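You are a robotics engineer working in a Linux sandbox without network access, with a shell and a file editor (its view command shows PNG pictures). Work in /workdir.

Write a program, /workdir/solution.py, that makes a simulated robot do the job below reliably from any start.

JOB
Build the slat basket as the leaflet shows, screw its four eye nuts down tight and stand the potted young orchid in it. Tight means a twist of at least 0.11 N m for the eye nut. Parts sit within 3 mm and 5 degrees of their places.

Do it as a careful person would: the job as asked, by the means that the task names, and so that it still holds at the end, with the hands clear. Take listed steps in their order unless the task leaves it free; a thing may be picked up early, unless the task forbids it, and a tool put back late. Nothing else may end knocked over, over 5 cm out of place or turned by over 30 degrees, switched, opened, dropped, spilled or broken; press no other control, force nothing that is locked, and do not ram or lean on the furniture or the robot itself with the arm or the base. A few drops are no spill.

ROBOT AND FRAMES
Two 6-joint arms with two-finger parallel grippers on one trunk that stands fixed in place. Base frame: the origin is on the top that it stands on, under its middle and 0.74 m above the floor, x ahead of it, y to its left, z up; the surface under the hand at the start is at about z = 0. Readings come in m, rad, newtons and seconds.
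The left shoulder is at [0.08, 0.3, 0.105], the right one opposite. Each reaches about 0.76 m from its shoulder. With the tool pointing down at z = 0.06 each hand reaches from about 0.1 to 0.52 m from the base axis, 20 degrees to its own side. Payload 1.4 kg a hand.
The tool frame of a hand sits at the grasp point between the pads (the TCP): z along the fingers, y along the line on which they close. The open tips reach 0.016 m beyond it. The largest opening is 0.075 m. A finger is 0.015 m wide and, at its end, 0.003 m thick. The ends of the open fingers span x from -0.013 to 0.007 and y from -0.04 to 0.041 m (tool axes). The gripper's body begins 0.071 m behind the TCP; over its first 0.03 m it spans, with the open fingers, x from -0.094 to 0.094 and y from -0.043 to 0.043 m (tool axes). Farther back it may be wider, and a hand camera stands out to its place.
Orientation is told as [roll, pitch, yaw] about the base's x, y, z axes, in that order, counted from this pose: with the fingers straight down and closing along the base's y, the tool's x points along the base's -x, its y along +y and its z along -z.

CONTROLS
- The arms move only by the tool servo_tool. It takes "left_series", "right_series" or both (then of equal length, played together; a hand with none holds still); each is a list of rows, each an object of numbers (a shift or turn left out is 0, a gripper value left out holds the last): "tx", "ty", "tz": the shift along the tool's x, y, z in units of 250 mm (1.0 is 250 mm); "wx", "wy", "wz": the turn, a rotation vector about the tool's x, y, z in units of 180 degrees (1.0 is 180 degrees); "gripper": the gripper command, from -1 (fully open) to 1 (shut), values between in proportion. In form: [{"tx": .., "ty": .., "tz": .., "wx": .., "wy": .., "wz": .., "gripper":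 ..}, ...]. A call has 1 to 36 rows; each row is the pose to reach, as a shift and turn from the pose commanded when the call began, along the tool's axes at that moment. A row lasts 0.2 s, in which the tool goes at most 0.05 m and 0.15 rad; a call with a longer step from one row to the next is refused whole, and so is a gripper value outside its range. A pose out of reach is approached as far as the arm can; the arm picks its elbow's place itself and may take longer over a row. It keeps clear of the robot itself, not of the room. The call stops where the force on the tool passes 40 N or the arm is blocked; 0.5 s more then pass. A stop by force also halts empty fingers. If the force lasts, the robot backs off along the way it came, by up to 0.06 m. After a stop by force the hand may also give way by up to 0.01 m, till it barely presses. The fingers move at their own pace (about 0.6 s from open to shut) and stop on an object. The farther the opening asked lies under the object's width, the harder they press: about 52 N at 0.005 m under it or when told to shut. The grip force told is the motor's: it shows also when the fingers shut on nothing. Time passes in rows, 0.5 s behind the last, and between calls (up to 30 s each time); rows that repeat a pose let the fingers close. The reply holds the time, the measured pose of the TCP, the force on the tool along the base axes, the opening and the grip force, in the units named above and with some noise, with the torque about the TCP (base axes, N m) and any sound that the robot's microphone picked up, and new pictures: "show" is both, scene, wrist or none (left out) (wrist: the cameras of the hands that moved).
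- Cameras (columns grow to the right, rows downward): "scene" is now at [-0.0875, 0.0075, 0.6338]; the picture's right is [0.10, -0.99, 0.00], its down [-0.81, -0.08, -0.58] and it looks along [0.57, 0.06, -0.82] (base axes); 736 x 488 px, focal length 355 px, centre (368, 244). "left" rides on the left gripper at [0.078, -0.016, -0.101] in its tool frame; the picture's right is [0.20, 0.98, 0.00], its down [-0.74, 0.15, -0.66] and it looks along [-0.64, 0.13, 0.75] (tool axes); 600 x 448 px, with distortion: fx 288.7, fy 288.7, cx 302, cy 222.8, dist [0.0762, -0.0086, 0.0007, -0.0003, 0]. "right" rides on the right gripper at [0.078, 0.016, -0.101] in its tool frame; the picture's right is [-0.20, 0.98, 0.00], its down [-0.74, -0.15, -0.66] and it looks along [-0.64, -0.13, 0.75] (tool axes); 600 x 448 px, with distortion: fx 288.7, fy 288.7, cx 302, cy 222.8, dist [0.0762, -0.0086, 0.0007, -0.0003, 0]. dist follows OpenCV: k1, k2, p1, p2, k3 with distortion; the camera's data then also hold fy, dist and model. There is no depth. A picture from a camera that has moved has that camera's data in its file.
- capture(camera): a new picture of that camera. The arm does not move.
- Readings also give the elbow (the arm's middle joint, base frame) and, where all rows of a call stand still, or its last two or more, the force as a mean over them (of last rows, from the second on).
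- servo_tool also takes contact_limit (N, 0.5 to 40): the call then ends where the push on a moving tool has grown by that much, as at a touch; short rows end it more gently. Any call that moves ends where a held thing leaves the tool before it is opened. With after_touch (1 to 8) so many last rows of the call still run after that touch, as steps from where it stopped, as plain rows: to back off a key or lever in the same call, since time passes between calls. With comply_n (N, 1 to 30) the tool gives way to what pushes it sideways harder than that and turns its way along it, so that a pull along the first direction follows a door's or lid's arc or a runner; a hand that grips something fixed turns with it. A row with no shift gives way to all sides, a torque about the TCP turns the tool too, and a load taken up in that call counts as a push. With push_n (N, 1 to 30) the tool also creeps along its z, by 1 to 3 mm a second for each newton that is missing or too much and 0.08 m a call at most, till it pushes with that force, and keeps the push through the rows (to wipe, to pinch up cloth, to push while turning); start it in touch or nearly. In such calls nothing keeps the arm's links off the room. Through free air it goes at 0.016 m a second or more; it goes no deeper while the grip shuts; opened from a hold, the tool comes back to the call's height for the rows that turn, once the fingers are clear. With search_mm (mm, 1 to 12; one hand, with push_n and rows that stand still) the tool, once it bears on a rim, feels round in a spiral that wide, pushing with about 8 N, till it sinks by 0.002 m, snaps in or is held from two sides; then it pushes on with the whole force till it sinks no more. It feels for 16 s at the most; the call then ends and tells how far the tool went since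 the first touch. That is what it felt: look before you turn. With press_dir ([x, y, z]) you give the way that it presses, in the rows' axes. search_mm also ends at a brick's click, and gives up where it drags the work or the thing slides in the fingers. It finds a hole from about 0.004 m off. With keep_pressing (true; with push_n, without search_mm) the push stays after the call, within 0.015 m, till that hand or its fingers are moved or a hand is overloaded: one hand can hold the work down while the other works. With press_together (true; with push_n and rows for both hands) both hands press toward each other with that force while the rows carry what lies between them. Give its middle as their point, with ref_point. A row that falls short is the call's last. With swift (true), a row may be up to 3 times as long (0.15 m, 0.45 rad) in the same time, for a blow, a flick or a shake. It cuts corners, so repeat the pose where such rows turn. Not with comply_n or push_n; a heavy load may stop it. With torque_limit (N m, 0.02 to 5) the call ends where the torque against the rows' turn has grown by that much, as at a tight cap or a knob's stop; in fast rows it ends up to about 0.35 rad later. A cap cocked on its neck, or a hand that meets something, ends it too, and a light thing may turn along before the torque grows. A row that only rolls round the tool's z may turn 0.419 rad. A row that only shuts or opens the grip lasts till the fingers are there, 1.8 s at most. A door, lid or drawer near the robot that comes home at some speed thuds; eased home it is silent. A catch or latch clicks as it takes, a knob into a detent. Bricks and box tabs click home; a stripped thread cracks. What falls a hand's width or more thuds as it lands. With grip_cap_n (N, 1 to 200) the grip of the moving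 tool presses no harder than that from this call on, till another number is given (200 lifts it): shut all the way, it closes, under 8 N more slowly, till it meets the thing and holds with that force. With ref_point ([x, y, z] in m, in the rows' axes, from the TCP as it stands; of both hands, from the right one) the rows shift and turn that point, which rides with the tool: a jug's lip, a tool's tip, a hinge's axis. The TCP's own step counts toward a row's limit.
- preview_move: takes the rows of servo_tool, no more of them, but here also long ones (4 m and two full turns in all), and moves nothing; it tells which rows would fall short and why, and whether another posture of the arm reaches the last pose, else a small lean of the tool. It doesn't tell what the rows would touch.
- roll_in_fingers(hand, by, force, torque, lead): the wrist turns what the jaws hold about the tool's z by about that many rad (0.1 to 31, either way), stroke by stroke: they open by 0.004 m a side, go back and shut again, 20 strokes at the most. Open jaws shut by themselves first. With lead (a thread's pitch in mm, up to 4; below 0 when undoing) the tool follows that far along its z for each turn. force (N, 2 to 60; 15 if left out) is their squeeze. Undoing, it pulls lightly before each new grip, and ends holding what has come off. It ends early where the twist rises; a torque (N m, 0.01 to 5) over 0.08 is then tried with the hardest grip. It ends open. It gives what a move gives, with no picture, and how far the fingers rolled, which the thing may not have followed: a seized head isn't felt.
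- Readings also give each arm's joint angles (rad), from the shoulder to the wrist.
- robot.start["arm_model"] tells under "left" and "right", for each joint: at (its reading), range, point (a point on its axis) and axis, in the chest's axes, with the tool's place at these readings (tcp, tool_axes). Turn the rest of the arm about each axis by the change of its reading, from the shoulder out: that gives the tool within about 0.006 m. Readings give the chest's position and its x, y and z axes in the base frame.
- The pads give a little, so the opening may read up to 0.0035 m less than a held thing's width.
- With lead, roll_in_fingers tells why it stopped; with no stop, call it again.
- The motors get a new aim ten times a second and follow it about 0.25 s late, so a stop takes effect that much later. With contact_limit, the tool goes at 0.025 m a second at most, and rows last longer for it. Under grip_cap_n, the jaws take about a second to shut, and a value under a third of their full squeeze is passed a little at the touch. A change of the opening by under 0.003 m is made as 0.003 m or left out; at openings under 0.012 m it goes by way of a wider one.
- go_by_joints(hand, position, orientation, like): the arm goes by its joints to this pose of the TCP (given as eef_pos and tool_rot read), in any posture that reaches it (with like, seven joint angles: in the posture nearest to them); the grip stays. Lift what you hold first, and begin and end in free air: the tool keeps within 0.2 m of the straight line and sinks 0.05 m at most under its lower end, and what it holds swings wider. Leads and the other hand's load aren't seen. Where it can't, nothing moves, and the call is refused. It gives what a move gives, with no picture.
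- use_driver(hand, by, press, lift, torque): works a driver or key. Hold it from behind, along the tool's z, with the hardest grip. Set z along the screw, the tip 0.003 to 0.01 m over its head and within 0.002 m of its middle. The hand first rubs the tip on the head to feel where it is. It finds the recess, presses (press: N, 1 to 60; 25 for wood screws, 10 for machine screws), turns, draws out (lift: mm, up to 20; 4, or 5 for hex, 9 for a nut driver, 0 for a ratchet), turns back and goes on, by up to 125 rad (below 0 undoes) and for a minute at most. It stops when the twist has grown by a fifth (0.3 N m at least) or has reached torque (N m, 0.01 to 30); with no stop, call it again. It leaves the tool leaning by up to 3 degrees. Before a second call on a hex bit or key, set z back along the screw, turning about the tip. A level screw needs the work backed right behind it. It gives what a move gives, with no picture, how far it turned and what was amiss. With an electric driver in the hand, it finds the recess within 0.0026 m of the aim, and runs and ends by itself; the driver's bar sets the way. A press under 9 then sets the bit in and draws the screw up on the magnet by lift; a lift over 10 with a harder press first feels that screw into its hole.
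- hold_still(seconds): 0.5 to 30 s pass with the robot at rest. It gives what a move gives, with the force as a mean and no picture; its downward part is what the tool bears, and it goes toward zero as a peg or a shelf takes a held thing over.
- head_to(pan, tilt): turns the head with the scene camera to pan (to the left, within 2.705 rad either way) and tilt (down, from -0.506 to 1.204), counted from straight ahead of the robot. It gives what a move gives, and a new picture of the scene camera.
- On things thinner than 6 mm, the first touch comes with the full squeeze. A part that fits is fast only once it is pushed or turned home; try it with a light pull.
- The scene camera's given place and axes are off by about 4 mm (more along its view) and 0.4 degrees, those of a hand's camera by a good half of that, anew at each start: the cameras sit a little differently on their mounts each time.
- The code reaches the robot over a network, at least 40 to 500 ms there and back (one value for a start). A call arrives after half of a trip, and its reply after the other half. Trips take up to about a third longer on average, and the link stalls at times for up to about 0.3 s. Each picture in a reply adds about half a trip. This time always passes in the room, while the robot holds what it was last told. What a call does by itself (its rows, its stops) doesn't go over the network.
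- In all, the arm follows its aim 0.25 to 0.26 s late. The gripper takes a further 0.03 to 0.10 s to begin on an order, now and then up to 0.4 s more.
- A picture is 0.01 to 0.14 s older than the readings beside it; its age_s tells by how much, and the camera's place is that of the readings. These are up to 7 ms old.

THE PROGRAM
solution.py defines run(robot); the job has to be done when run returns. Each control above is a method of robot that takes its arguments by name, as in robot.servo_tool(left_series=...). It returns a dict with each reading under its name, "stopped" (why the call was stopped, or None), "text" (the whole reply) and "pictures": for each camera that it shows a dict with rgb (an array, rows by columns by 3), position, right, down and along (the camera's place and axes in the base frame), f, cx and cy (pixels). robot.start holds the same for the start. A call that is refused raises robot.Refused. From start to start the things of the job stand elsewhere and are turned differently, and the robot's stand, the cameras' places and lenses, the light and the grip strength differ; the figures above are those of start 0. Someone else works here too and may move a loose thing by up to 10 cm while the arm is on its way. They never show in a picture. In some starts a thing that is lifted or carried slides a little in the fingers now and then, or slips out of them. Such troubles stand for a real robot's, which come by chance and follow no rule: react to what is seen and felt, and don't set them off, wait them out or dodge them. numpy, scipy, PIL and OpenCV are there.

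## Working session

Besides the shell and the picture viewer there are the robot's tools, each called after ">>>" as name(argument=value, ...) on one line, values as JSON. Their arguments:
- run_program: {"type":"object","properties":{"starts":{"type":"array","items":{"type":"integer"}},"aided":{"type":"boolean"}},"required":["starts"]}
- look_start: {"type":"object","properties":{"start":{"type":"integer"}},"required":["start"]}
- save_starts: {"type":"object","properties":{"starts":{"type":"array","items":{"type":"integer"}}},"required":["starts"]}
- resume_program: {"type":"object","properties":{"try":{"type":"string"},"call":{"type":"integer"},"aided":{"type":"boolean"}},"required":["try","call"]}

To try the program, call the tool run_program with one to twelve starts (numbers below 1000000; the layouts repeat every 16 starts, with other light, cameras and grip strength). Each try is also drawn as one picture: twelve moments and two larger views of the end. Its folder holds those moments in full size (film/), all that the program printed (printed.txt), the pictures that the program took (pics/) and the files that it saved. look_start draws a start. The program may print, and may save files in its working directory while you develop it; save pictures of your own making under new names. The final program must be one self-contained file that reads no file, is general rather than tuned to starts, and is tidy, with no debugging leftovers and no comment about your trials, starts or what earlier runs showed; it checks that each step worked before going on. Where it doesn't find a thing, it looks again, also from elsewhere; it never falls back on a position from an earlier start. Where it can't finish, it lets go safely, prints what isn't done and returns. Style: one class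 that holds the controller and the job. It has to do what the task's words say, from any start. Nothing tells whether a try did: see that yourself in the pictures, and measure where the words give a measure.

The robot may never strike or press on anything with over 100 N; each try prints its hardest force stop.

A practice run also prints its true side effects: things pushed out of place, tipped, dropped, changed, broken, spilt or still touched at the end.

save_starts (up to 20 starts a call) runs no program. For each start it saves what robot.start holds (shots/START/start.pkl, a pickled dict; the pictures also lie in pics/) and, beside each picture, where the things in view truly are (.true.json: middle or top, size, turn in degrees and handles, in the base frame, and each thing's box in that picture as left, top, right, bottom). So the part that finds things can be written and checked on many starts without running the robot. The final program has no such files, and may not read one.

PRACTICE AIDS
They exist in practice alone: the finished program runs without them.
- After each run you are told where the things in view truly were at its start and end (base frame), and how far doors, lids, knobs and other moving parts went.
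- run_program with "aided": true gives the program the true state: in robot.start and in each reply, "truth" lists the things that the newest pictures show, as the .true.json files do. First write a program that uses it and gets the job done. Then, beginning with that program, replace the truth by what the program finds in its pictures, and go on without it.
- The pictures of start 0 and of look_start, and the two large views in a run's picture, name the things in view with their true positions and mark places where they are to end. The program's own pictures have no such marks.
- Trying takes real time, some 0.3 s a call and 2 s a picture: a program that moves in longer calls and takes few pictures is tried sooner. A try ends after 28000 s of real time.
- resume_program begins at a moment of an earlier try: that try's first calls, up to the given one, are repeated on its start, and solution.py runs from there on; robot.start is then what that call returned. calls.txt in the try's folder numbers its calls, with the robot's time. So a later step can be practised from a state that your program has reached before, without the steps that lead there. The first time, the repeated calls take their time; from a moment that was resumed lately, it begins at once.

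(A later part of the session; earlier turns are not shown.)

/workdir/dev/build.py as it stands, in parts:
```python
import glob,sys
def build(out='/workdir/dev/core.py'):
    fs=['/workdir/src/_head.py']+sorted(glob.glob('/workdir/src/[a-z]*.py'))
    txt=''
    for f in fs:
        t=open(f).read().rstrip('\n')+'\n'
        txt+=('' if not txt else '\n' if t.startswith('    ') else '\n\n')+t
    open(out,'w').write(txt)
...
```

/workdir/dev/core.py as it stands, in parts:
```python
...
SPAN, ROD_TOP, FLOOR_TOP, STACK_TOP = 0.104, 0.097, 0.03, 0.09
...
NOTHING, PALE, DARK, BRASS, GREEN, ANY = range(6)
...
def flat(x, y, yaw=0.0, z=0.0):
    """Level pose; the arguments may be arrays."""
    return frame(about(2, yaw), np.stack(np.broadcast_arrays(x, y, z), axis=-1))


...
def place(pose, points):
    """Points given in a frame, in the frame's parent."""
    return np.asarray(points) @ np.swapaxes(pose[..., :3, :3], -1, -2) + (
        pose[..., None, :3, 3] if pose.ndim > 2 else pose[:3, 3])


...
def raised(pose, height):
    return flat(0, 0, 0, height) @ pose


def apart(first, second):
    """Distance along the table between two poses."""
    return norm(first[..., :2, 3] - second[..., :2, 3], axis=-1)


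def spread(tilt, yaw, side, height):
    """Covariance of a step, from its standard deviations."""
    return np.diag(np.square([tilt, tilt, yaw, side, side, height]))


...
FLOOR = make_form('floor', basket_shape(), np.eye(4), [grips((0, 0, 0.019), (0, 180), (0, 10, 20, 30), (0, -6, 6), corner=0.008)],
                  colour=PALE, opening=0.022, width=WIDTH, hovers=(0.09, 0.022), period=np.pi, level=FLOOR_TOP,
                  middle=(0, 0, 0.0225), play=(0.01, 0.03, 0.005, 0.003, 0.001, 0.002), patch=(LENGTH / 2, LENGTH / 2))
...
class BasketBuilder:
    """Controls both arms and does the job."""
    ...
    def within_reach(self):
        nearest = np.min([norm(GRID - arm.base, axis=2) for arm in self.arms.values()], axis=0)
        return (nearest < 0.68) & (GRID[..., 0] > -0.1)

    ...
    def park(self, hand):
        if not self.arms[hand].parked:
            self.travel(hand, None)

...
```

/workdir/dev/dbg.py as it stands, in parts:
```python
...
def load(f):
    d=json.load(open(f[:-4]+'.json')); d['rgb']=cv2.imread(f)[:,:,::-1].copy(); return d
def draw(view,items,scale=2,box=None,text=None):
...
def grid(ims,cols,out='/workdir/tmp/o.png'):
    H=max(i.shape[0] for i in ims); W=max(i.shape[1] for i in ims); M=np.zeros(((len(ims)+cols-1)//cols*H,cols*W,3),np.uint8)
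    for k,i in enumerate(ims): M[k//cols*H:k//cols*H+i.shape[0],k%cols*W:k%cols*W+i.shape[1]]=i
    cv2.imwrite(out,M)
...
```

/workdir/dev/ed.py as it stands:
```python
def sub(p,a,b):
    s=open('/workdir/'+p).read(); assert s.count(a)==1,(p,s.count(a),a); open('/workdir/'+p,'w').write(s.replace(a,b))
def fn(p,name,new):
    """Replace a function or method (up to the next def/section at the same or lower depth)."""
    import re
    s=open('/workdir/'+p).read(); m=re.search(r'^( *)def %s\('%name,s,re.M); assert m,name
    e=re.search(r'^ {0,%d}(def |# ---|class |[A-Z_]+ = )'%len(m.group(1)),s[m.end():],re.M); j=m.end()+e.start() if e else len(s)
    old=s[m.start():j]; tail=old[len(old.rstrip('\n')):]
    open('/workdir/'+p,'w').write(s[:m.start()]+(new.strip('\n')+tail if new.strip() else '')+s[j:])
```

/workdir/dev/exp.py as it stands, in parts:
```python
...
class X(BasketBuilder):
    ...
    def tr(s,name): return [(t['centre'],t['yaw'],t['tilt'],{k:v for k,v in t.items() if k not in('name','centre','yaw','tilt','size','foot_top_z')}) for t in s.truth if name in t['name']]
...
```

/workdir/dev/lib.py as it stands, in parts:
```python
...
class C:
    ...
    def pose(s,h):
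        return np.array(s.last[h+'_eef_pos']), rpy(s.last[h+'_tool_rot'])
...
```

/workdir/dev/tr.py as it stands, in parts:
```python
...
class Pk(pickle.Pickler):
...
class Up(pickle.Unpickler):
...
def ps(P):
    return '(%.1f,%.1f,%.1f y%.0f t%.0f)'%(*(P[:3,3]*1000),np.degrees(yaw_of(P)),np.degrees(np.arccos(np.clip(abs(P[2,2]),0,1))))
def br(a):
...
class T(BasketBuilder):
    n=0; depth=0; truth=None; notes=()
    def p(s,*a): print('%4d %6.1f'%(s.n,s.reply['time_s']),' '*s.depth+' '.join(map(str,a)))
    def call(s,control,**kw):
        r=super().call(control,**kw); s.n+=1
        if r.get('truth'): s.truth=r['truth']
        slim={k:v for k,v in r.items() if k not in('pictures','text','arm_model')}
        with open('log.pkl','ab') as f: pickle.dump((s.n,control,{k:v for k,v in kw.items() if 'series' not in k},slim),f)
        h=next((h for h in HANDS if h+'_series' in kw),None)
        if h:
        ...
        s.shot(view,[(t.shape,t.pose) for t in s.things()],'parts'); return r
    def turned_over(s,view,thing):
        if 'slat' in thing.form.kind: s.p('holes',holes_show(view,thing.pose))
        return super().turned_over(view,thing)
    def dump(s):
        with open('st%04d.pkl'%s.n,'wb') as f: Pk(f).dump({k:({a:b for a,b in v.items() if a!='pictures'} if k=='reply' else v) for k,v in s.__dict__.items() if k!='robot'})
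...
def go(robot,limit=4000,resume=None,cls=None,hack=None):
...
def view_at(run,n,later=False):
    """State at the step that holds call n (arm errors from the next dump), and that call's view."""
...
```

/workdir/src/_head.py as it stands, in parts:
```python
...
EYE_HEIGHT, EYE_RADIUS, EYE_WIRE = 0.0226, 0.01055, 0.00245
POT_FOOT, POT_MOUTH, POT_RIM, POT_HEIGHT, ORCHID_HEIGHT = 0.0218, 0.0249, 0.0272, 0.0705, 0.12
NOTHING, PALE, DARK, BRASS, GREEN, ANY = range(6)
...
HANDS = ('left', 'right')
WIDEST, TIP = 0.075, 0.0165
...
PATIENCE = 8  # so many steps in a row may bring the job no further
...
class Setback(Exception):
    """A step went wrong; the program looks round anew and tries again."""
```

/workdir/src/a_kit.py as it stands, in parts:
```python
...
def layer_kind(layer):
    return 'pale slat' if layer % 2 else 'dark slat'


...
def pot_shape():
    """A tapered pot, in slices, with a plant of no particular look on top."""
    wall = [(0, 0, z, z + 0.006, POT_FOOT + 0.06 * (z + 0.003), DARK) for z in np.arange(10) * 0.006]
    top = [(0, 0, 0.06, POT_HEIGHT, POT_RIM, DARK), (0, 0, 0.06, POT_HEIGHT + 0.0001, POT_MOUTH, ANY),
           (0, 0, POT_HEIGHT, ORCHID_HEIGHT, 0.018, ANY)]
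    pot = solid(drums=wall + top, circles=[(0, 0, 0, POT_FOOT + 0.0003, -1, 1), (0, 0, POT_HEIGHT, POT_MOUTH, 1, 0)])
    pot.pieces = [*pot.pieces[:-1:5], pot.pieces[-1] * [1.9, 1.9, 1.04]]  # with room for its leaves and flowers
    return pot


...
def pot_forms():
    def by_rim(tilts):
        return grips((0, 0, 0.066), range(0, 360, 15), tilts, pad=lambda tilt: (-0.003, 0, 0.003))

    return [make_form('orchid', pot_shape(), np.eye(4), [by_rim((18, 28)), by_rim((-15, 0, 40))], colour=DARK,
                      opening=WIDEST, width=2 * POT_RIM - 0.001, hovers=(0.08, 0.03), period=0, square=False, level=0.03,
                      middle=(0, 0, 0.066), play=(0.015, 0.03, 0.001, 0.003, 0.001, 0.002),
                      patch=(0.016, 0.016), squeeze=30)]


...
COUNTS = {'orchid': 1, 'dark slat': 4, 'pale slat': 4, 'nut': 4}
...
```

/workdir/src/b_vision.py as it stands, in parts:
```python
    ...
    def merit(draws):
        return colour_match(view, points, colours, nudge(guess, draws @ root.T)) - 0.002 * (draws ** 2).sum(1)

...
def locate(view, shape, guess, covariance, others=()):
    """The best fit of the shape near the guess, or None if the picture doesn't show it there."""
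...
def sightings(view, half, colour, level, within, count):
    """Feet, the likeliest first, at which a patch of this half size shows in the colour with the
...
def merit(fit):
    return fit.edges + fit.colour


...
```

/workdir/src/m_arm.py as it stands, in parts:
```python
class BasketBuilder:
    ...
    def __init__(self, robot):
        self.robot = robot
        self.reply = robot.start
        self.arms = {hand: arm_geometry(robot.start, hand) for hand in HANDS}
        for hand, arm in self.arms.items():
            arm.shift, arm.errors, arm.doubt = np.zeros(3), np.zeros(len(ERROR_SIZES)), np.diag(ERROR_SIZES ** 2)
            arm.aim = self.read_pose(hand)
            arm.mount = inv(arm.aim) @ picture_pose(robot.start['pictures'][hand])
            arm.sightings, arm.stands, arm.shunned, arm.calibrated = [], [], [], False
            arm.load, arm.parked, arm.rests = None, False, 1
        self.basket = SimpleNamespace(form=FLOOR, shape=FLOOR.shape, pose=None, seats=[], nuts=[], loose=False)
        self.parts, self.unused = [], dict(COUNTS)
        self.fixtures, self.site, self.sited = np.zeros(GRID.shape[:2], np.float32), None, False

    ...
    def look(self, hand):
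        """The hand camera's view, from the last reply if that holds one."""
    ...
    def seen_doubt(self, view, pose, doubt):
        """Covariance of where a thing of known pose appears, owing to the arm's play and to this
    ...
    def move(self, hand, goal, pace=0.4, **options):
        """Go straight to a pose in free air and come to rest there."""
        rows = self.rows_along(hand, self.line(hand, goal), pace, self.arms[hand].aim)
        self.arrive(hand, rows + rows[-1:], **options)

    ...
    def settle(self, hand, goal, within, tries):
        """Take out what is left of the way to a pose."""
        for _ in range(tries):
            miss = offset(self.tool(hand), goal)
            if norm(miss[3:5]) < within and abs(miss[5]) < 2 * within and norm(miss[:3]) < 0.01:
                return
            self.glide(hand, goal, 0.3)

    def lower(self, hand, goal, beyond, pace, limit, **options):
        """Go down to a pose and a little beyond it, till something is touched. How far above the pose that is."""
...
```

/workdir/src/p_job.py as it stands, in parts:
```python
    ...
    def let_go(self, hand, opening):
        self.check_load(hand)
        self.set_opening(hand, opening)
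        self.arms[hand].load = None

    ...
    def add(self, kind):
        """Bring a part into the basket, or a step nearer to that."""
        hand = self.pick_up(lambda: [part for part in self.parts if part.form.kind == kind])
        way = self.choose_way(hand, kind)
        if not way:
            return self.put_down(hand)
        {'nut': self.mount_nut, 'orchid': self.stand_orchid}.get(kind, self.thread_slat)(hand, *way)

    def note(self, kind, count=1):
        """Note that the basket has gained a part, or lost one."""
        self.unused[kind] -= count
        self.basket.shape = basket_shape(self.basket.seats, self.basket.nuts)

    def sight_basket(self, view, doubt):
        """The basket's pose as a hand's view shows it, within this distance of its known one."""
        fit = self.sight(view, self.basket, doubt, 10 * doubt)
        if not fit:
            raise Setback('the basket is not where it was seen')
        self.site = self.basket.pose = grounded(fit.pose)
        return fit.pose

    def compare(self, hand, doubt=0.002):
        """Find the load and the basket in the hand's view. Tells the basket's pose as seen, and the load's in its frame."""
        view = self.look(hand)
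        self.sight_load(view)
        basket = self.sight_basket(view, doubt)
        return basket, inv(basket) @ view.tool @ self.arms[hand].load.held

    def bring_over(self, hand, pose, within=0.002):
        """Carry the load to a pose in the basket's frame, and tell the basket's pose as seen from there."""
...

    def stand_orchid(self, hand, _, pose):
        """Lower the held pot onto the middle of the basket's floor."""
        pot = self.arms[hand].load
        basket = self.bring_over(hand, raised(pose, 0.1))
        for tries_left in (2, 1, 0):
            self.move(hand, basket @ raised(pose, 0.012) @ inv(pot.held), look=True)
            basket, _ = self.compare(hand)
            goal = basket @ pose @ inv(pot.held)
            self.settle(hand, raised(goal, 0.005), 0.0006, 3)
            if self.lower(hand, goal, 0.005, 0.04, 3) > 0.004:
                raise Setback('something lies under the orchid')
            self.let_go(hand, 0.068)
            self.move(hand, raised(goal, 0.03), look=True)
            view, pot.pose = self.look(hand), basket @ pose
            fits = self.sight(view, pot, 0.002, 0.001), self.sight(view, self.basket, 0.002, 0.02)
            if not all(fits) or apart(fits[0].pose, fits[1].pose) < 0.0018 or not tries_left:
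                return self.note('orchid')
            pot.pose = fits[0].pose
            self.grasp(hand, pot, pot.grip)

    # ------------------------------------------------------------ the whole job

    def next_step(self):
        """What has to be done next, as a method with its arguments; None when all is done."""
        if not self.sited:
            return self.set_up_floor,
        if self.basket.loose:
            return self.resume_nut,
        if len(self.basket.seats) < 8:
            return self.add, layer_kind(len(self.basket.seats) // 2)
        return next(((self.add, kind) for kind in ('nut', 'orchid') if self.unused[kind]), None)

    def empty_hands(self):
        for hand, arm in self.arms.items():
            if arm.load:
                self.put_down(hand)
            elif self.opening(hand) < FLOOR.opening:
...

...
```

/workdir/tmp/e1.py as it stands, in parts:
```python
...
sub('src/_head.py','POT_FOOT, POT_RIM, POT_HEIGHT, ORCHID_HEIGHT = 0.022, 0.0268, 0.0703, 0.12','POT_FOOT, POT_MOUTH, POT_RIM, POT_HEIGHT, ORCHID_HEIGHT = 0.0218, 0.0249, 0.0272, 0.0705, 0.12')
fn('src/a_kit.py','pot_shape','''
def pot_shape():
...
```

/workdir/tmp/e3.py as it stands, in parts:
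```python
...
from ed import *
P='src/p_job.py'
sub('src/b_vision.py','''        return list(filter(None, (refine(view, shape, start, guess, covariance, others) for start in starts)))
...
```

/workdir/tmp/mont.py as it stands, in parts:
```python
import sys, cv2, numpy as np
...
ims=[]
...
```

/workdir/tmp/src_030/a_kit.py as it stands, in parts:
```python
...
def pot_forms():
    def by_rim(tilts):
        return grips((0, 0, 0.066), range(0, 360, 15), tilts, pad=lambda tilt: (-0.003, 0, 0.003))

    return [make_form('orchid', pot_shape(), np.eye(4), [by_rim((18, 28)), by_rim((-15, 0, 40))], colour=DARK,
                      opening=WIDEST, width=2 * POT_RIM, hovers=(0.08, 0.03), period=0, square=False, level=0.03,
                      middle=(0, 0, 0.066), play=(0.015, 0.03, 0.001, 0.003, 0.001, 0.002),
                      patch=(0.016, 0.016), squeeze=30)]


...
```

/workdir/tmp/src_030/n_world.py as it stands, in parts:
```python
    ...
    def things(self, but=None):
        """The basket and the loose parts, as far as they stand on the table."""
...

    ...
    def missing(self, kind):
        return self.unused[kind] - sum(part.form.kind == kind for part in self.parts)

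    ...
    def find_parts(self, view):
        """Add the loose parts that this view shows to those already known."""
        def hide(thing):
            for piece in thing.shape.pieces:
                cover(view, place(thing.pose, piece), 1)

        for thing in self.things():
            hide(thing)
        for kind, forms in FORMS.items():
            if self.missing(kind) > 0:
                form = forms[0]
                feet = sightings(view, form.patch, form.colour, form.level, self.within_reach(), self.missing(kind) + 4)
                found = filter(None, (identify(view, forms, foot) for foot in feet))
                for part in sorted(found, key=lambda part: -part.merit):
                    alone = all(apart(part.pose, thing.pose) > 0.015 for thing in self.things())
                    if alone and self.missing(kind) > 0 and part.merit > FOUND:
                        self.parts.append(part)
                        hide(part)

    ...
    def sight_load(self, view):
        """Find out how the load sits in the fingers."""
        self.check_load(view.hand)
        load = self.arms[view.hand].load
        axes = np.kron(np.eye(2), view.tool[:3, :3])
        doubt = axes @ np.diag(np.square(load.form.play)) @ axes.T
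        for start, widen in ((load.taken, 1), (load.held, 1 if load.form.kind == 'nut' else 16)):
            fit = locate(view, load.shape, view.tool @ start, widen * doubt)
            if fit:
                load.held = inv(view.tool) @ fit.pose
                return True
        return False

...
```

```bash
cd /workdir/dev; cat > ../tmp/e2.py <<'E'
import sys; sys.path.insert(0,'/workdir/dev')
from ed import *
sub('src/_head.py','0.0218, 0.0249, 0.0272, 0.0705, 0.12','0.0219, 0.0246, 0.0269, 0.072, 0.12')
sub('src/a_kit.py','POT_FOOT + 0.06 * (z + 0.003)','POT_FOOT + 0.054 * (z + 0.003)')
sub('src/a_kit.py','POT_FOOT + 0.0003, -1, 1','POT_FOOT + 0.0002, -1, 1')
sub('src/a_kit.py','width=2 * POT_RIM - 0.001,','width=2 * POT_RIM,')
sub('src/n_world.py',"return self.unused[kind] - sum(part.form.kind == kind for part in self.parts)","return max(self.unused[kind] - sum(part.form.kind == kind for part in self.parts), 0)")
sub('src/n_world.py',"if self.missing(kind) > 0:","if self.missing(kind):")
sub('src/n_world.py',"alone and self.missing(kind) > 0 and","alone and self.missing(kind) and")
fn('src/p_job.py','stand_orchid','''
    def stand_orchid(self, hand, _, pose):
        """Lower the held pot onto the middle of the basket's floor. It counts as a loose part until it is seen there."""
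        pot = self.arms[hand].load
        basket = self.bring_over(hand, raised(pose, 0.1))
        self.move(hand, basket @ raised(pose, 0.012) @ inv(pot.held), look=True)
        basket, _ = self.compare(hand)
        goal = basket @ pose @ inv(pot.held)
        self.settle(hand, raised(goal, 0.005), 0.0006, 3)
        if self.lower(hand, goal, 0.005, 0.04, 3) > 0.005:
            raise Setback('something lies under the orchid')
        self.let_go(hand, 0.068)
        pot.pose = basket @ pose
        self.parts.append(pot)
        self.move(hand, raised(goal, 0.03), look=True)
        view = self.look(hand)
        basket = self.sight_basket(view, 0.002)
        fit = locate(view, pot.shape, basket @ pose, spread(0.004, 0.001, 0.003, 0.0005), [(self.basket.shape, basket)])
        if fit and norm(place(inv(basket), fit.pose[:3, 3])[:2]) < 0.0018 + 0.0003 * self.idle:
            self.note('orchid')
''')
fn('src/p_job.py','build','''
    def finish(self):
        """Let go of everything and take the arms out of the way."""
        self.empty_hands()
        for hand in HANDS:
            self.park(hand)

    def attempt(self, action, *arguments):
        """Do something, and tell whether it went well."""
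        try:
            action(*arguments)
        except (Setback, self.robot.Refused, ValueError, cv2.error) as trouble:
            print(f'Setback: {trouble}.')
            return False
        return True

    def undone(self):
        """What is left to do, in words."""
        return [f'{count} x {kind} to put in' for kind, count in self.unused.items() if count] + [
            'a nut to screw tight'] * self.basket.loose

    def build(self):
        """Take step after step, and look round anew after each setback."""
        well = False
        while self.undone() and self.idle < PATIENCE:
            before = self.sited, self.undone()
            well = (well or self.attempt(self.empty_hands) and self.attempt(self.survey)) and self.attempt(*self.next_step())
            self.idle = self.idle + 1 if before == (self.sited, self.undone()) else 0
        if not any(self.attempt(self.finish) for _ in range(3)):
            for hand in HANDS:
                self.attempt(self.set_opening, hand, WIDEST)
        print(f"Not done: {', '.join(self.undone())}." if self.undone() else 'The basket is built and the orchid stands in it.')
''')
fn('src/p_job.py','next_step','''
    def next_step(self):
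        """What has to be done next, as a method with its arguments."""
        if not self.sited:
            return self.set_up_floor,
        if self.basket.loose:
            return self.resume_nut,
        if len(self.basket.seats) < 8:
            return self.add, layer_kind(len(self.basket.seats) // 2)
        return self.add, 'nut' if self.unused['nut'] else 'orchid'
''')
sub('src/m_arm.py',"self.parts, self.unused = [], dict(COUNTS)","self.parts, self.unused, self.idle = [], dict(COUNTS), 0")
sub('src/n_world.py',"""        for start, widen in ((load.taken, 1), (load.held, 1 if load.form.kind == 'nut' else 16)):
            fit = locate(view, load.shape, view.tool @ start, widen * doubt)
""","""        for start, widen in ((load.taken, 1), (load.held, 1 if load.form.kind == 'nut' else 16)):
            fit = locate(view, load.shape, view.tool @ start, widen * doubt, self.beside(view.tool, load))
""")
fn('src/n_world.py','sight','''
    def beside(self, pose, but):
        """Shapes and poses of the tall things near a pose."""
        return [(thing.shape, thing.pose) for thing in self.things(but)
                if thing.form.kind in ('floor', 'orchid') and apart(thing.pose, pose) < 0.2]

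    def sight(self, view, thing, side, yaw):
        """The fit of a thing in a hand's view, within these errors of its known pose; or None."""
        arm, others = self.arms[view.hand], self.beside(thing.pose, thing)
        if arm.load:
            others.append((arm.load.shape, view.tool @ arm.load.held))
        doubt = self.seen_doubt(view, thing.pose, arm.doubt) + spread(0.003, yaw, side, 0.001)
        fit = locate(view, thing.shape, thing.pose, doubt, others)
        return fit if fit and merit(fit) > 1.3 else None
''')
E
python3 ../tmp/e2.py; python3 build.py; ls ../runs/033_start20/pics | head -5; cat exp.py | grep -n -A14 "def watchdog"; cat ../tmp/mock.py | head -60
```

```text
235_scene.json
235_scene.png
236_right.json
236_right.png
238_scene.json
3:def watchdog(sec):
4-    import threading, os, signal
5-    def boom(*a): raise TimeoutError('watchdog')
6-    try: signal.signal(signal.SIGALRM,boom); signal.alarm(int(sec))
7-    except Exception as e: print('no alarm',e)
8-    def kill():
9-        time.sleep(sec+20); print('watchdog kill'); sys.stdout.flush(); os._exit(3)
10-    threading.Thread(target=kill,daemon=True).start()
11-def down(x,y,z,yaw=0,tilt=0): return frame(about(2,yaw)@about(1,-tilt)@DOWN,(x,y,z))
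12-class X(BasketBuilder):
13-    n=0
14-    def call(self,control,**kw):
15-        r=super().call(control,**kw); self.n+=1
16-        if r.get('truth'): self.truth=r['truth']
17-        with open('log.pkl','ab') as f: pickle.dump((self.n,control,{k:v for k,v in kw.items() if 'series' not in k},r),f)
import sys; sys.path.insert(0,'/workdir/tmp')
from det import *
import core
class R:
    class Refused(Exception): pass
class M(BasketBuilder):
    t=0; calls=0; pics=0; verbose=False
    def __init__(s,n):
        d=glob.glob('/workdir/runs/02[567]_start%d'%n)[0]; r=Fake(d,n); r.Refused=R.Refused
        s.cmd={}; s.w={h:0.075 for h in HANDS}; s.pic=r.log[2][3]['pictures']['scene']; s.logs=[]; s.worst=0
        super().__init__(r); s.cmd={h:s.arms[h].aim for h in HANDS}; s.n=n
    def read_pose(s,h): return s.cmd[h] if h in s.cmd else super().read_pose(h)
    def opening(s,h): return s.arms[h].load.form.width if s.arms[h].load else s.w[h]
    def call(s,control,**kw):
        s.calls+=1; s.pics+=kw.get('show')=='wrist'
        if control=='head_to': return {'pictures':{'scene':s.pic}}
        for h in HANDS:
            if h+'_series' in kw:
                last=np.eye(4); rows=kw[h+'_series']; assert len(rows)<=36
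                for r in rows:
                    T=frame(turn(np.pi*np.array([r['wx'],r['wy'],r['wz']])),0.25*np.array([r['tx'],r['ty'],r['tz']])); e=offset(last,T); last=T
                    k=3 if kw.get('swift') else 1
                    assert norm(e[3:])<=0.05*k and norm(e[:3])<=(0.419 if 'push_n' in kw else 0.15*k),(e,kw.keys())
                    m=inverse(s.arms[h],s.cmd[h]@T)[1]
                    if m<0.0: s.logs.append('LIMIT%.2f'%m)
                    if 'gripper' in r: s.w[h]=(1-r['gripper'])*0.0375
                s.cmd[h]=s.cmd[h]@T; s.t+=0.2*len(rows)+0.8
        tight='push_n' in kw and 'torque_limit' not in kw
        s.strokes=getattr(s,'strokes',0)+('torque_limit' in kw)
        s.reply={'stopped':'x' if 'torque_limit' in kw and s.strokes%13==0 else None,'text':'','left_wrist_torque':[0,0,0.3*tight],'right_wrist_torque':[0,0,0.3*tight]}; return s.reply
    def look(s,h): return SimpleNamespace(hand=h,tool=s.tool(h))
    def sight(s,v,thing,*a): return SimpleNamespace(pose=thing.pose)
    def sight_load(s,v): return True
    def learn_errors(s,v,f): s.arms[v.hand].sightings.append(0)
    def search(s,h): s.logs.append('search')
    def survey(s):
        f='/workdir/tmp/surv%d.pkl'%s.n
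        if s.basket.pose is not None: raise RuntimeError('second survey '+' '.join(s.logs))
        if os.path.exists(f):
            for h in HANDS: s.park(h)
            s.basket.pose,P,s.fixtures=pickle.load(open(f,'rb')); s.parts=[SimpleNamespace(form=FORMS[k][i],shape=FORMS[k][i].shape,pose=p) for k,i,p in P]
        else:
            super().survey(); pickle.dump((s.basket.pose,[(p.form.kind,[f is p.form for f in FORMS[p.form.kind]].index(True),p.pose) for p in s.parts],s.fixtures),open(f,'wb'))
        for k in COUNTS:
            if s.missing(k): s.logs.append('missing '+k)
    def arrive(s,h,rows,**kw):
        if 'after' in kw and s.basket.pose is not None:
            a=inverse(s.arms[h],np.array(rows))[0]; c=s.crowding(h,a,s.opening(h),s.field(),s.arms[h].load)
            if c[2:].max(initial=0)>6: s.logs.append('CROWD%.0f@%d/%d'%(c[2:].max(),c[2:].argmax()+2,len(c))); s.verbose and print(h,[(tuple((r[:3,3]*1000).round().astype(int).tolist()),int(k)) for r,k in zip(rows,c)],[(p.form.kind,(p.pose[:2,3]*1000).round()) for p in s.things()])
        super().arrive(h,rows,**kw)
    def choose_grip(s,things):
        h,t,g=super().choose_grip(things); c=s.grip_costs(t.form,t.pose[None],s.field(s.things(but=t)))[HANDS.index(h),0,g]
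        if s.arms[h].calibrated: s.logs.append('%s:%s%s%.1f'%(h[0].upper(),t.form.kind[0],'~' if t.form.becomes else '',c)+('' if t.form.fit[g] else '*'))
        return h,t,g
    def put_down(s,h):
        p=s.arms[h].load; super().put_down(h); s.logs.append('v(%.2f,%.2f)'%tuple(p.pose[:2,3]))
    def choose_site(s):
        t0=time.time(); S=super().choose_site(); s.logs.append('site(%.2f,%.2f,%.0f;%.1fs)'%(*S[:2,3],np.degrees(yaw_of(S)),time.time()-t0)); return S
    def onto_rods(s,h,pose,holes,entered,tries): return super().onto_rods(h,pose,holes,0.09,tries)
    def turned_over(s,v,t): return False
```

```bash
cd /workdir/dev; cat > ../tmp/e3.py <<'E'
import sys; sys.path.insert(0,'/workdir/dev')
from ed import *
sub('dev/tr.py',"n=0; depth=0;","n=0; idle=0; depth=0;")
sub('dev/tr.py',"    def turned_over(s,view,thing):","""    def look(s,hand):
        v=super().look(hand); pic=s.reply['pictures'][hand]
        with open('lk%04d.pkl'%s.n,'wb') as f: Pk(f).dump(({k:({a:b for a,b in x.items() if a not in('pictures','truth')} if k=='reply' else x) for k,x in s.__dict__.items() if k not in('robot','fixtures')},hand,{**pic,'rgb':cv2.imencode('.png',np.asarray(pic['rgb']),[16,1])[1]}))
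        return v
    def turned_over(s,view,thing):""")
open('/workdir/dev/tr.py','a').write('''
def look_at(run,n):
    """State just before the look at call n, and that view."""
    import glob
    d,hand,pic=Up(open(glob.glob('/workdir/runs/%s*/lk%04d.pkl'%(run,n))[0],'rb')).load(); s=BasketBuilder.__new__(BasketBuilder); s.__dict__.update(d)
    s.reply['pictures']={hand:{**pic,'rgb':cv2.imdecode(pic['rgb'],1)}}; return s,s.look(hand)
''')
E
python3 ../tmp/e3.py; sed -n 60,100p ../tmp/mock.py; df -h /workdir | tail -1; cd ..; cat > solution.py <<'E'
import sys; sys.path.insert(0,'/workdir/dev')
def run(robot):
    from tr import go
    go(robot,2600)
E
python3 -m pyflakes dev/core.py 2>&1 | head
```

```text
    def turned_over(s,v,t): return False
if __name__=='__main__':
  for n in map(int,sys.argv[1:]):
    t0=time.time(); s=M(n)
    try: s.build()
    except RuntimeError as e: print('FAIL')
    print(n,'cpu %.0f sim %.0f calls %d pics %d'%(time.time()-t0,s.t,s.calls,s.pics),' '.join(s.logs))
/dev/vda        252G  3.7G   78G   5% /
python3.13: No module named pyflakes
```

```bash
cd /workdir; python3 - <<'E'
import sys; sys.path.insert(0,'/workdir/dev')
from ed import *
sub('tmp/mock.py',"    def turned_over(s,v,t): return False","""    def turned_over(s,v,t): return False
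    def screw(s,h,a): s.arms[h].load=None; s.w[h]=0.038
    def stand_orchid(s,*a):
        old=core.locate; core.locate=lambda v,sh,g,*a:SimpleNamespace(pose=g)
        try: super().stand_orchid(*a)
        finally: core.locate=old""")
E
cd dev; timeout 250 python3 ../tmp/mock.py 20 2>&1 | tail -8 | cut -c1-900
```

```text
The basket is built and the orchid stands in it.
20 cpu 14 sim 518 calls 246 pics 100 site(0.20,0.00,90;3.6s) L:p0.4 v(0.41,-0.09) L:f0.4 L:d0.4 L:d0.6 L:p0.4 L:p0.5 L:d1.7 L:d0.6 R:p0.6 R:p1.9 R:n~7.4 v(0.32,0.12) L:n0.9 L:n~7.6 v(0.38,0.47) L:n0.7 L:n~13.4* v(0.28,0.32) L:n~6.4 v(0.35,0.19) L:n1.1 R:n~13.6* v(0.37,0.06) L:n~6.7 v(0.38,-0.06) R:n1.2 R:o0.5
```

>>> run_program(starts=[28,29,30,31], aided=true)

```text
start 28: the program ran to its end; ended at 1293 s after 505 calls; force stops 0; side effects: none; picture: runs/034_start28/film.png
truly, at the start (base frame, m): slat basket floor middle [0.356, 0.05, 0.049], turned -91.0 degrees; dark slat middle [0.224, 0.192, 0.008], turned 55.0 degrees; dark slat middle [0.197, 0.38, 0.008], turned -63.0 degrees; pale slat middle [0.339, -0.157, 0.008], turned -93.0 degrees; pale slat middle [0.485, 0.061, 0.008], turned -62.0 degrees; dark slat middle [0.416, 0.225, 0.008], turned -93.0 degrees; dark slat middle [0.473, 0.35, 0.008], turned 98.0 degrees; pale slat middle [0.246, -0.134, 0.008], turned -22.0 degrees; pale slat middle [0.465, -0.186, 0.008], turned -36.0 degrees; potted young orchid middle [0.269, -0.327, 0.06], turned -32.0 degrees; eye nut middle [0.37, 0.243, 0.006], turned -89.0 degrees; eye nut middle [0.248, 0.047, 0.006], turned -124.0 degrees; eye nut middle [0.272, -0.055, 0.006], turned 171.0 degrees; eye nut middle [0.477, -0.28, 0.006], turned 137.0 degrees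; blue mister middle [0.401, 0.462, 0.042], turned -90.0 degrees; blue mister middle [0.453, 0.462, 0.042], turned -90.0 degrees
truly, at the end (base frame, m): slat basket floor middle [0.2, 0.022, 0.049], turned -158.0 degrees; dark slat middle [0.151, 0.003, 0.037], turned -68.0 degrees; dark slat middle [0.248, 0.041, 0.067], turned 112.0 degrees; pale slat middle [0.219, -0.026, 0.082], turned -159.0 degrees; pale slat middle [0.182, 0.07, 0.082], turned -158.0 degrees; dark slat middle [0.152, 0.003, 0.067], turned -69.0 degrees; dark slat middle [0.248, 0.041, 0.037], turned -68.0 degrees; pale slat middle [0.181, 0.07, 0.052], turned -159.0 degrees; pale slat middle [0.218, -0.026, 0.052], turned 22.0 degrees; potted young orchid middle [0.2, 0.021, 0.09], turned 65.0 degrees; eye nut middle [0.268, -0.007, 0.108], turned 16.0 degrees; eye nut middle [0.171, -0.046, 0.108], turned -56.0 degrees; eye nut middle [0.133, 0.051, 0.108], turned 1.0 degrees; eye nut middle [0.229, 0.089, 0.108], turned -179.0 degrees
calls 505 sim 1293 real 1497 left {'orchid': 0, 'dark slat': 0, 'pale slat': 0, 'nut': 0}
12 grasp: the fingers met something at the nut
402 take: the nut is not where it was seen

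start 29: the program ran to its end; ended at 197 s after 26 calls; force stops 0; side effects: none; picture: runs/034_start29/film.png
truly, at the start (base frame, m): slat basket floor middle [0.424, 0.04, 0.049], turned -148.0 degrees; dark slat middle [0.172, 0.07, 0.008], turned 167.0 degrees; dark slat middle [0.151, 0.208, 0.008], turned 118.0 degrees; pale slat middle [0.366, -0.09, 0.008], turned -7.0 degrees; pale slat middle [0.211, -0.061, 0.008], turned -39.0 degrees; dark slat middle [0.486, 0.233, 0.008], turned -114.0 degrees; dark slat middle [0.385, 0.233, 0.008], turned 94.0 degrees; pale slat middle [0.409, -0.233, 0.008], turned 68.0 degrees; pale slat middle [0.552, -0.259, 0.008], turned 170.0 degrees; potted young orchid middle [0.155, -0.215, 0.06], turned 84.0 degrees; eye nut middle [0.317, 0.303, 0.006], turned -37.0 degrees; eye nut middle [0.189, 0.347, 0.006], turned -15.0 degrees; eye nut middle [0.306, -0.21, 0.006], turned 109.0 degrees; eye nut middle [0.334, 0.182, 0.006], turned 158.0 degrees; blue mister middle [0.401, 0.462, 0.042], turned -90.0 degrees; blue mister middle [0.453, 0.462, 0.042], turned -90.0 degrees
truly, at the end (base frame, m): slat basket floor middle [0.424, 0.04, 0.049], turned -148.0 degrees; dark slat middle [0.172, 0.07, 0.008], turned 167.0 degrees; dark slat middle [0.151, 0.208, 0.008], turned 118.0 degrees; pale slat middle [0.366, -0.09, 0.008], turned -7.0 degrees; pale slat middle [0.211, -0.061, 0.008], turned -39.0 degrees; dark slat middle [0.486, 0.233, 0.008], turned -114.0 degrees; dark slat middle [0.385, 0.233, 0.008], turned 94.0 degrees; pale slat middle [0.409, -0.233, 0.008], turned 68.0 degrees; pale slat middle [0.552, -0.259, 0.008], turned 170.0 degrees; potted young orchid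 middle [0.155, -0.215, 0.06], turned 84.0 degrees; eye nut middle [0.317, 0.303, 0.006], turned -37.0 degrees; eye nut middle [0.189, 0.347, 0.006], turned -15.0 degrees; eye nut middle [0.306, -0.21, 0.006], turned 109.0 degrees; eye nut middle [0.334, 0.182, 0.006], turned 158.0 degrees
calls 26 sim 197 real 285 left {'orchid': 1, 'dark slat': 4, 'pale slat': 4, 'nut': 4}
5 survey: the basket is not to be seen
8 survey: the basket is not to be seen
11 survey: the basket is not to be seen
14 survey: the basket is not to be seen
17 survey: the basket is not to be seen
20 survey: the basket is not to be seen
23 survey: the basket is not to be seen
26 survey: the basket is not to be seen

start 30: the program ran to its end; ended at 1359 s after 526 calls; force stops 0; side effects: none; picture: runs/034_start30/film.png
truly, at the start (base frame, m): slat basket floor middle [0.325, -0.079, 0.049], turned -84.0 degrees; dark slat middle [0.389, 0.196, 0.008], turned 92.0 degrees; dark slat middle [0.163, 0.159, 0.008], turned 127.0 degrees; pale slat middle [0.332, -0.379, 0.008], turned 21.0 degrees; pale slat middle [0.35, -0.259, 0.008], turned -78.0 degrees; dark slat middle [0.351, 0.085, 0.008], turned 164.0 degrees; dark slat middle [0.456, 0.134, 0.008], turned 85.0 degrees; pale slat middle [0.505, -0.413, 0.008], turned -155.0 degrees; pale slat middle [0.489, -0.147, 0.008], turned -94.0 degrees; potted young orchid middle [0.171, -0.203, 0.06], turned 20.0 degrees; eye nut middle [0.176, -0.075, 0.006], turned -140.0 degrees; eye nut middle [0.441, 0.265, 0.006], turned -133.0 degrees; eye nut middle [0.51, -0.327, 0.006], turned 47.0 degrees; eye nut middle [0.267, -0.207, 0.006], turned 41.0 degrees; blue mister middle [0.401, 0.362, 0.042], turned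 -90.0 degrees; blue mister middle [0.453, 0.362, 0.042], turned -90.0 degrees
truly, at the end (base frame, m): slat basket floor middle [0.206, 0.002, 0.049], turned -92.0 degrees; dark slat middle [0.208, 0.054, 0.037], turned 178.0 degrees; dark slat middle [0.203, -0.05, 0.067], turned -2.0 degrees; pale slat middle [0.154, 0.005, 0.052], turned 87.0 degrees; pale slat middle [0.154, 0.005, 0.082], turned 88.0 degrees; dark slat middle [0.203, -0.05, 0.037], turned 178.0 degrees; dark slat middle [0.208, 0.054, 0.067], turned 178.0 degrees; pale slat middle [0.257, 0.0, 0.052], turned -92.0 degrees; pale slat middle [0.258, 0.0, 0.082], turned -92.0 degrees; potted young orchid middle [0.207, 0.001, 0.09], turned -41.0 degrees; eye nut middle [0.152, -0.047, 0.108], turned 141.0 degrees; eye nut middle [0.26, 0.052, 0.108], turned -164.0 degrees; eye nut middle [0.156, 0.057, 0.108], turned 168.0 degrees; eye nut middle [0.256, -0.052, 0.108], turned 124.0 degrees
calls 526 sim 1359 real 1563 left {'orchid': 0, 'dark slat': 0, 'pale slat': 0, 'nut': 0}
10 grasp: the arm was stopped on its way
140 take: the pale slat is not in the fingers

start 31: the program ran to its end; ended at 1161 s after 456 calls; force stops 1, the hardest at 42 N; side effects: none; picture: runs/034_start31/film.png
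truly, at the start (base frame, m): slat basket floor middle [0.37, 0.007, 0.049], turned -91.0 degrees; dark slat middle [0.158, 0.049, 0.008], turned 180.0 degrees; dark slat middle [0.252, 0.152, 0.008], turned 140.0 degrees; pale slat middle [0.355, -0.384, 0.008], turned 124.0 degrees; pale slat middle [0.488, -0.08, 0.008], turned 78.0 degrees; dark slat middle [0.525, 0.267, 0.008], turned 74.0 degrees; dark slat middle [0.398, 0.16, 0.008], turned -125.0 degrees; pale slat middle [0.434, -0.305, 0.008], turned -93.0 degrees; pale slat middle [0.506, -0.284, 0.008], turned -89.0 degrees; potted young orchid middle [0.262, -0.241, 0.06], turned 98.0 degrees; eye nut middle [0.096, 0.174, 0.006], turned -157.0 degrees; eye nut middle [0.143, -0.063, 0.006], turned 63.0 degrees; eye nut middle [0.211, -0.127, 0.006], turned -156.0 degrees; eye nut middle [0.36, -0.186, 0.006], turned 22.0 degrees; blue mister middle [0.401, 0.362, 0.042], turned -90.0 degrees; blue mister middle [0.453, 0.362, 0.042], turned -90.0 degrees
truly, at the end (base frame, m): slat basket floor middle [0.216, 0.042, 0.049], turned -112.0 degrees; dark slat middle [0.235, 0.09, 0.037], turned 158.0 degrees; dark slat middle [0.197, -0.006, 0.067], turned 158.0 degrees; pale slat middle [0.168, 0.062, 0.082], turned -112.0 degrees; pale slat middle [0.264, 0.023, 0.052], turned 68.0 degrees; dark slat middle [0.235, 0.09, 0.067], turned -22.0 degrees; dark slat middle [0.196, -0.005, 0.037], turned 158.0 degrees; pale slat middle [0.168, 0.062, 0.052], turned -112.0 degrees; pale slat middle [0.264, 0.023, 0.082], turned -112.0 degrees; potted young orchid middle [0.262, -0.241, 0.06], turned 98.0 degrees; eye nut middle [0.096, 0.174, 0.006], turned -157.0 degrees; eye nut middle [0.187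, 0.11, 0.108], turned 3.0 degrees; eye nut middle [0.245, -0.026, 0.108], turned -56.0 degrees; eye nut middle [0.148, 0.013, 0.108], turned 140.0 degrees
calls 456 sim 1161 real 1325 left {'orchid': 1, 'dark slat': 0, 'pale slat': 0, 'nut': 1}
70 onto_rods: the pale slat is not in the fingers
176 lay: the nut is not in the fingers
250 take: the nut is not in the fingers
260 lay: the nut is not in the fingers
353 choose_grip: there is no way to grip the nut
360 grasp: the fingers met something at the nut
448 choose_grip: there is no way to grip the nut
450 choose_grip: there is no way to grip the nut
451 choose_grip: there is no way to grip the nut
452 choose_grip: there is no way to grip the nut
453 choose_grip: there is no way to grip the nut
454 choose_grip: there is no way to grip the nut
```

```bash
cd /workdir; ls runs/034_start29/pics | head; python3 tmp/mont.py tmp/o.png 2 1.1 $(ls runs/034_start29/pics/*scene.png | head -4)
```

```text
000_left.json
000_left.png
000_right.json
000_right.png
000_scene.json
000_scene.png
004_scene.json
004_scene.png
005_scene.json
005_scene.png
```

View /workdir/tmp/o.png

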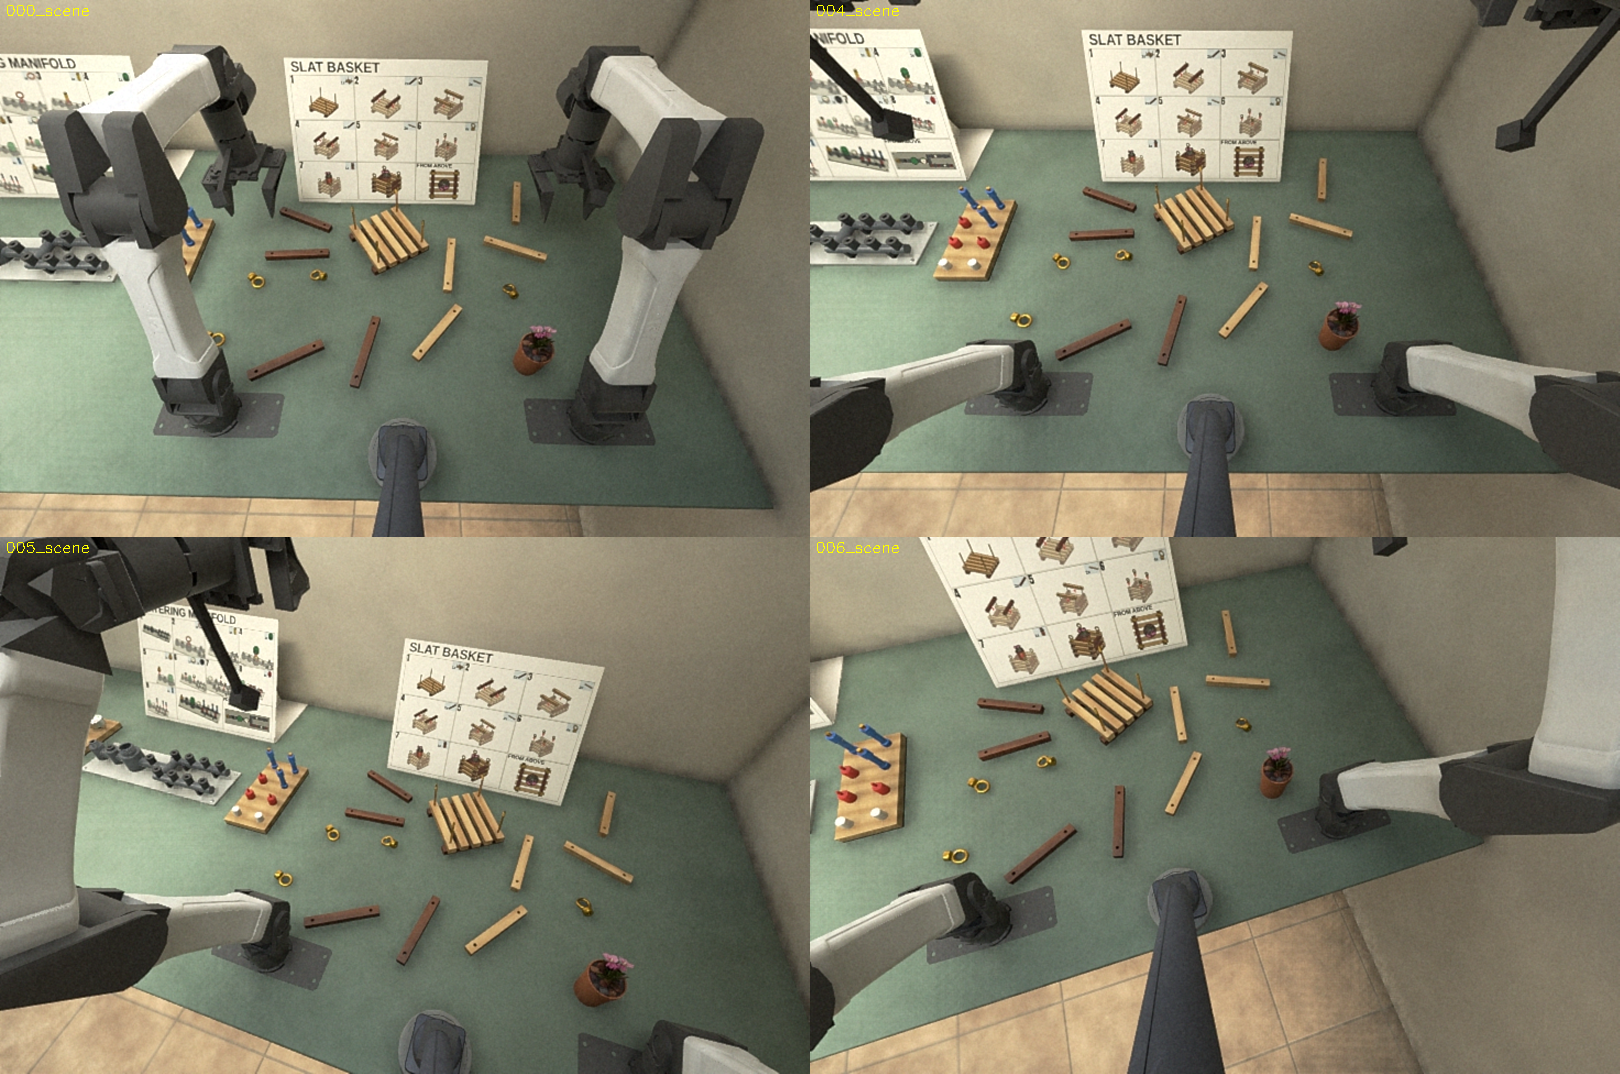

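View /workdir/runs/034_start28/film.png

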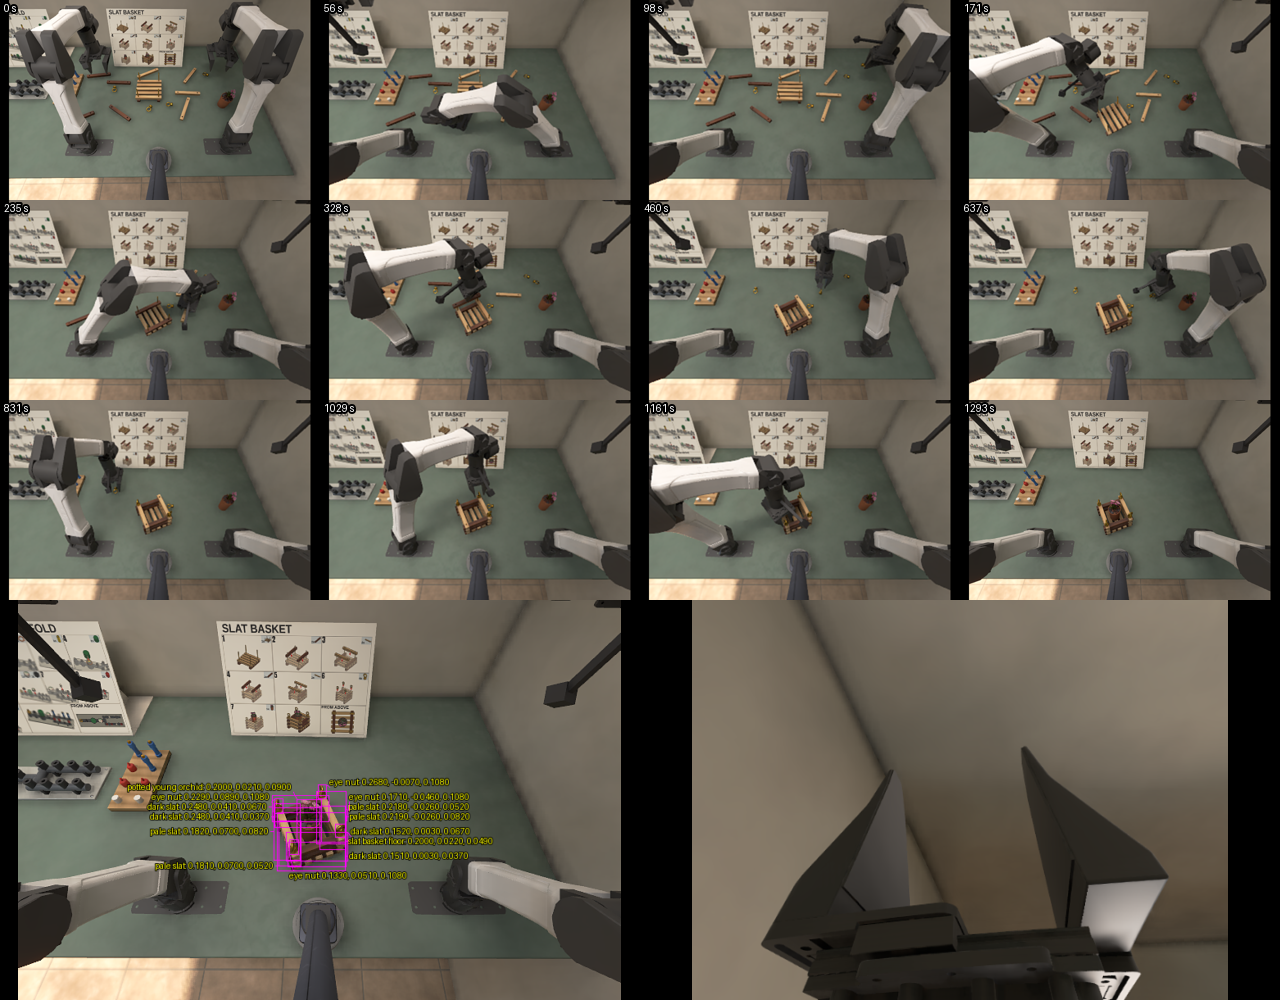

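```bash
cd /workdir/dev; cat > ../tmp/d29.py <<'E'
import sys; sys.path.insert(0,'/workdir/dev')
from tr import *
ims=[]
for n in (3,4,5):
    s,v=view_at('034_start29',n)
    F=sightings(v,FLOOR.patch,ANY,FLOOR_TOP,s.within_reach(),5); print(n,[ps(f) for f in F])
    for f in F[:2]+[flat(.424,.04,np.radians(-148))]:
        print('  ',[br(locate(v,FLOOR.shape,f@flat(0,0,q*np.pi/2),spread(0.01,0.08,0.008,0.001))) for q in range(2)])
    ims.append(draw(v,[(FLOOR.shape,f) for f in F],scale=1))
ims+=[cv2.cvtColor((v.colours[k]*255).astype(np.uint8),cv2.COLOR_GRAY2BGR) for k in (ANY,PALE,GREEN)]
grid(ims,2)
E
python3 ../tmp/d29.py
```

```text
3 ['(436.0,40.0,0.0 y30 t0)', '(344.0,488.0,0.0 y0 t0)', '(432.0,504.0,0.0 y10 t0)', '(208.0,-212.0,0.0 y30 t0)', '(420.0,-212.0,0.0 y15 t0)']
   ['n626 e0.75 c0.60 s8.0(433.9,47.6,2.3 y32 t1)', 'n542 e0.60 c0.58 s4.9(426.9,47.6,-0.6 y122 t1)']
   ['None', 'None']
   ['n626 e0.75 c0.60 s9.6(433.6,47.6,2.5 y-148 t1)', 'n523 e0.62 c0.57 s2.5(425.0,46.3,-1.2 y-58 t0)']
4 ['(428.0,48.0,0.0 y30 t0)', '(332.0,492.0,0.0 y0 t0)', '(420.0,496.0,0.0 y90 t0)', '(196.0,-200.0,0.0 y75 t0)', '(412.0,-232.0,0.0 y40 t0)']
   ['n629 e0.76 c0.61 s10.3(429.7,49.0,2.8 y32 t1)', 'n543 e0.61 c0.58 s2.5(422.9,48.3,-1.3 y122 t0)']
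   ['None', 'None']
   ['n629 e0.76 c0.61 s11.7(429.7,49.0,2.8 y-148 t1)', 'None']
5 ['(428.0,52.0,0.0 y35 t0)', '(324.0,488.0,0.0 y0 t0)', '(420.0,496.0,0.0 y5 t0)', '(208.0,-212.0,0.0 y30 t0)', '(368.0,232.0,0.0 y80 t0)']
   ['n628 e0.75 c0.60 s13.8(435.7,45.3,3.1 y32 t1)', 'n522 e0.60 c0.58 s2.8(429.7,45.1,-0.3 y122 t1)']
   ['None', 'None']
   ['n630 e0.75 c0.60 s14.5(435.6,45.2,3.2 y-148 t1)', 'n522 e0.59 c0.59 s2.6(430.2,45.0,-0.0 y-58 t1)']
```

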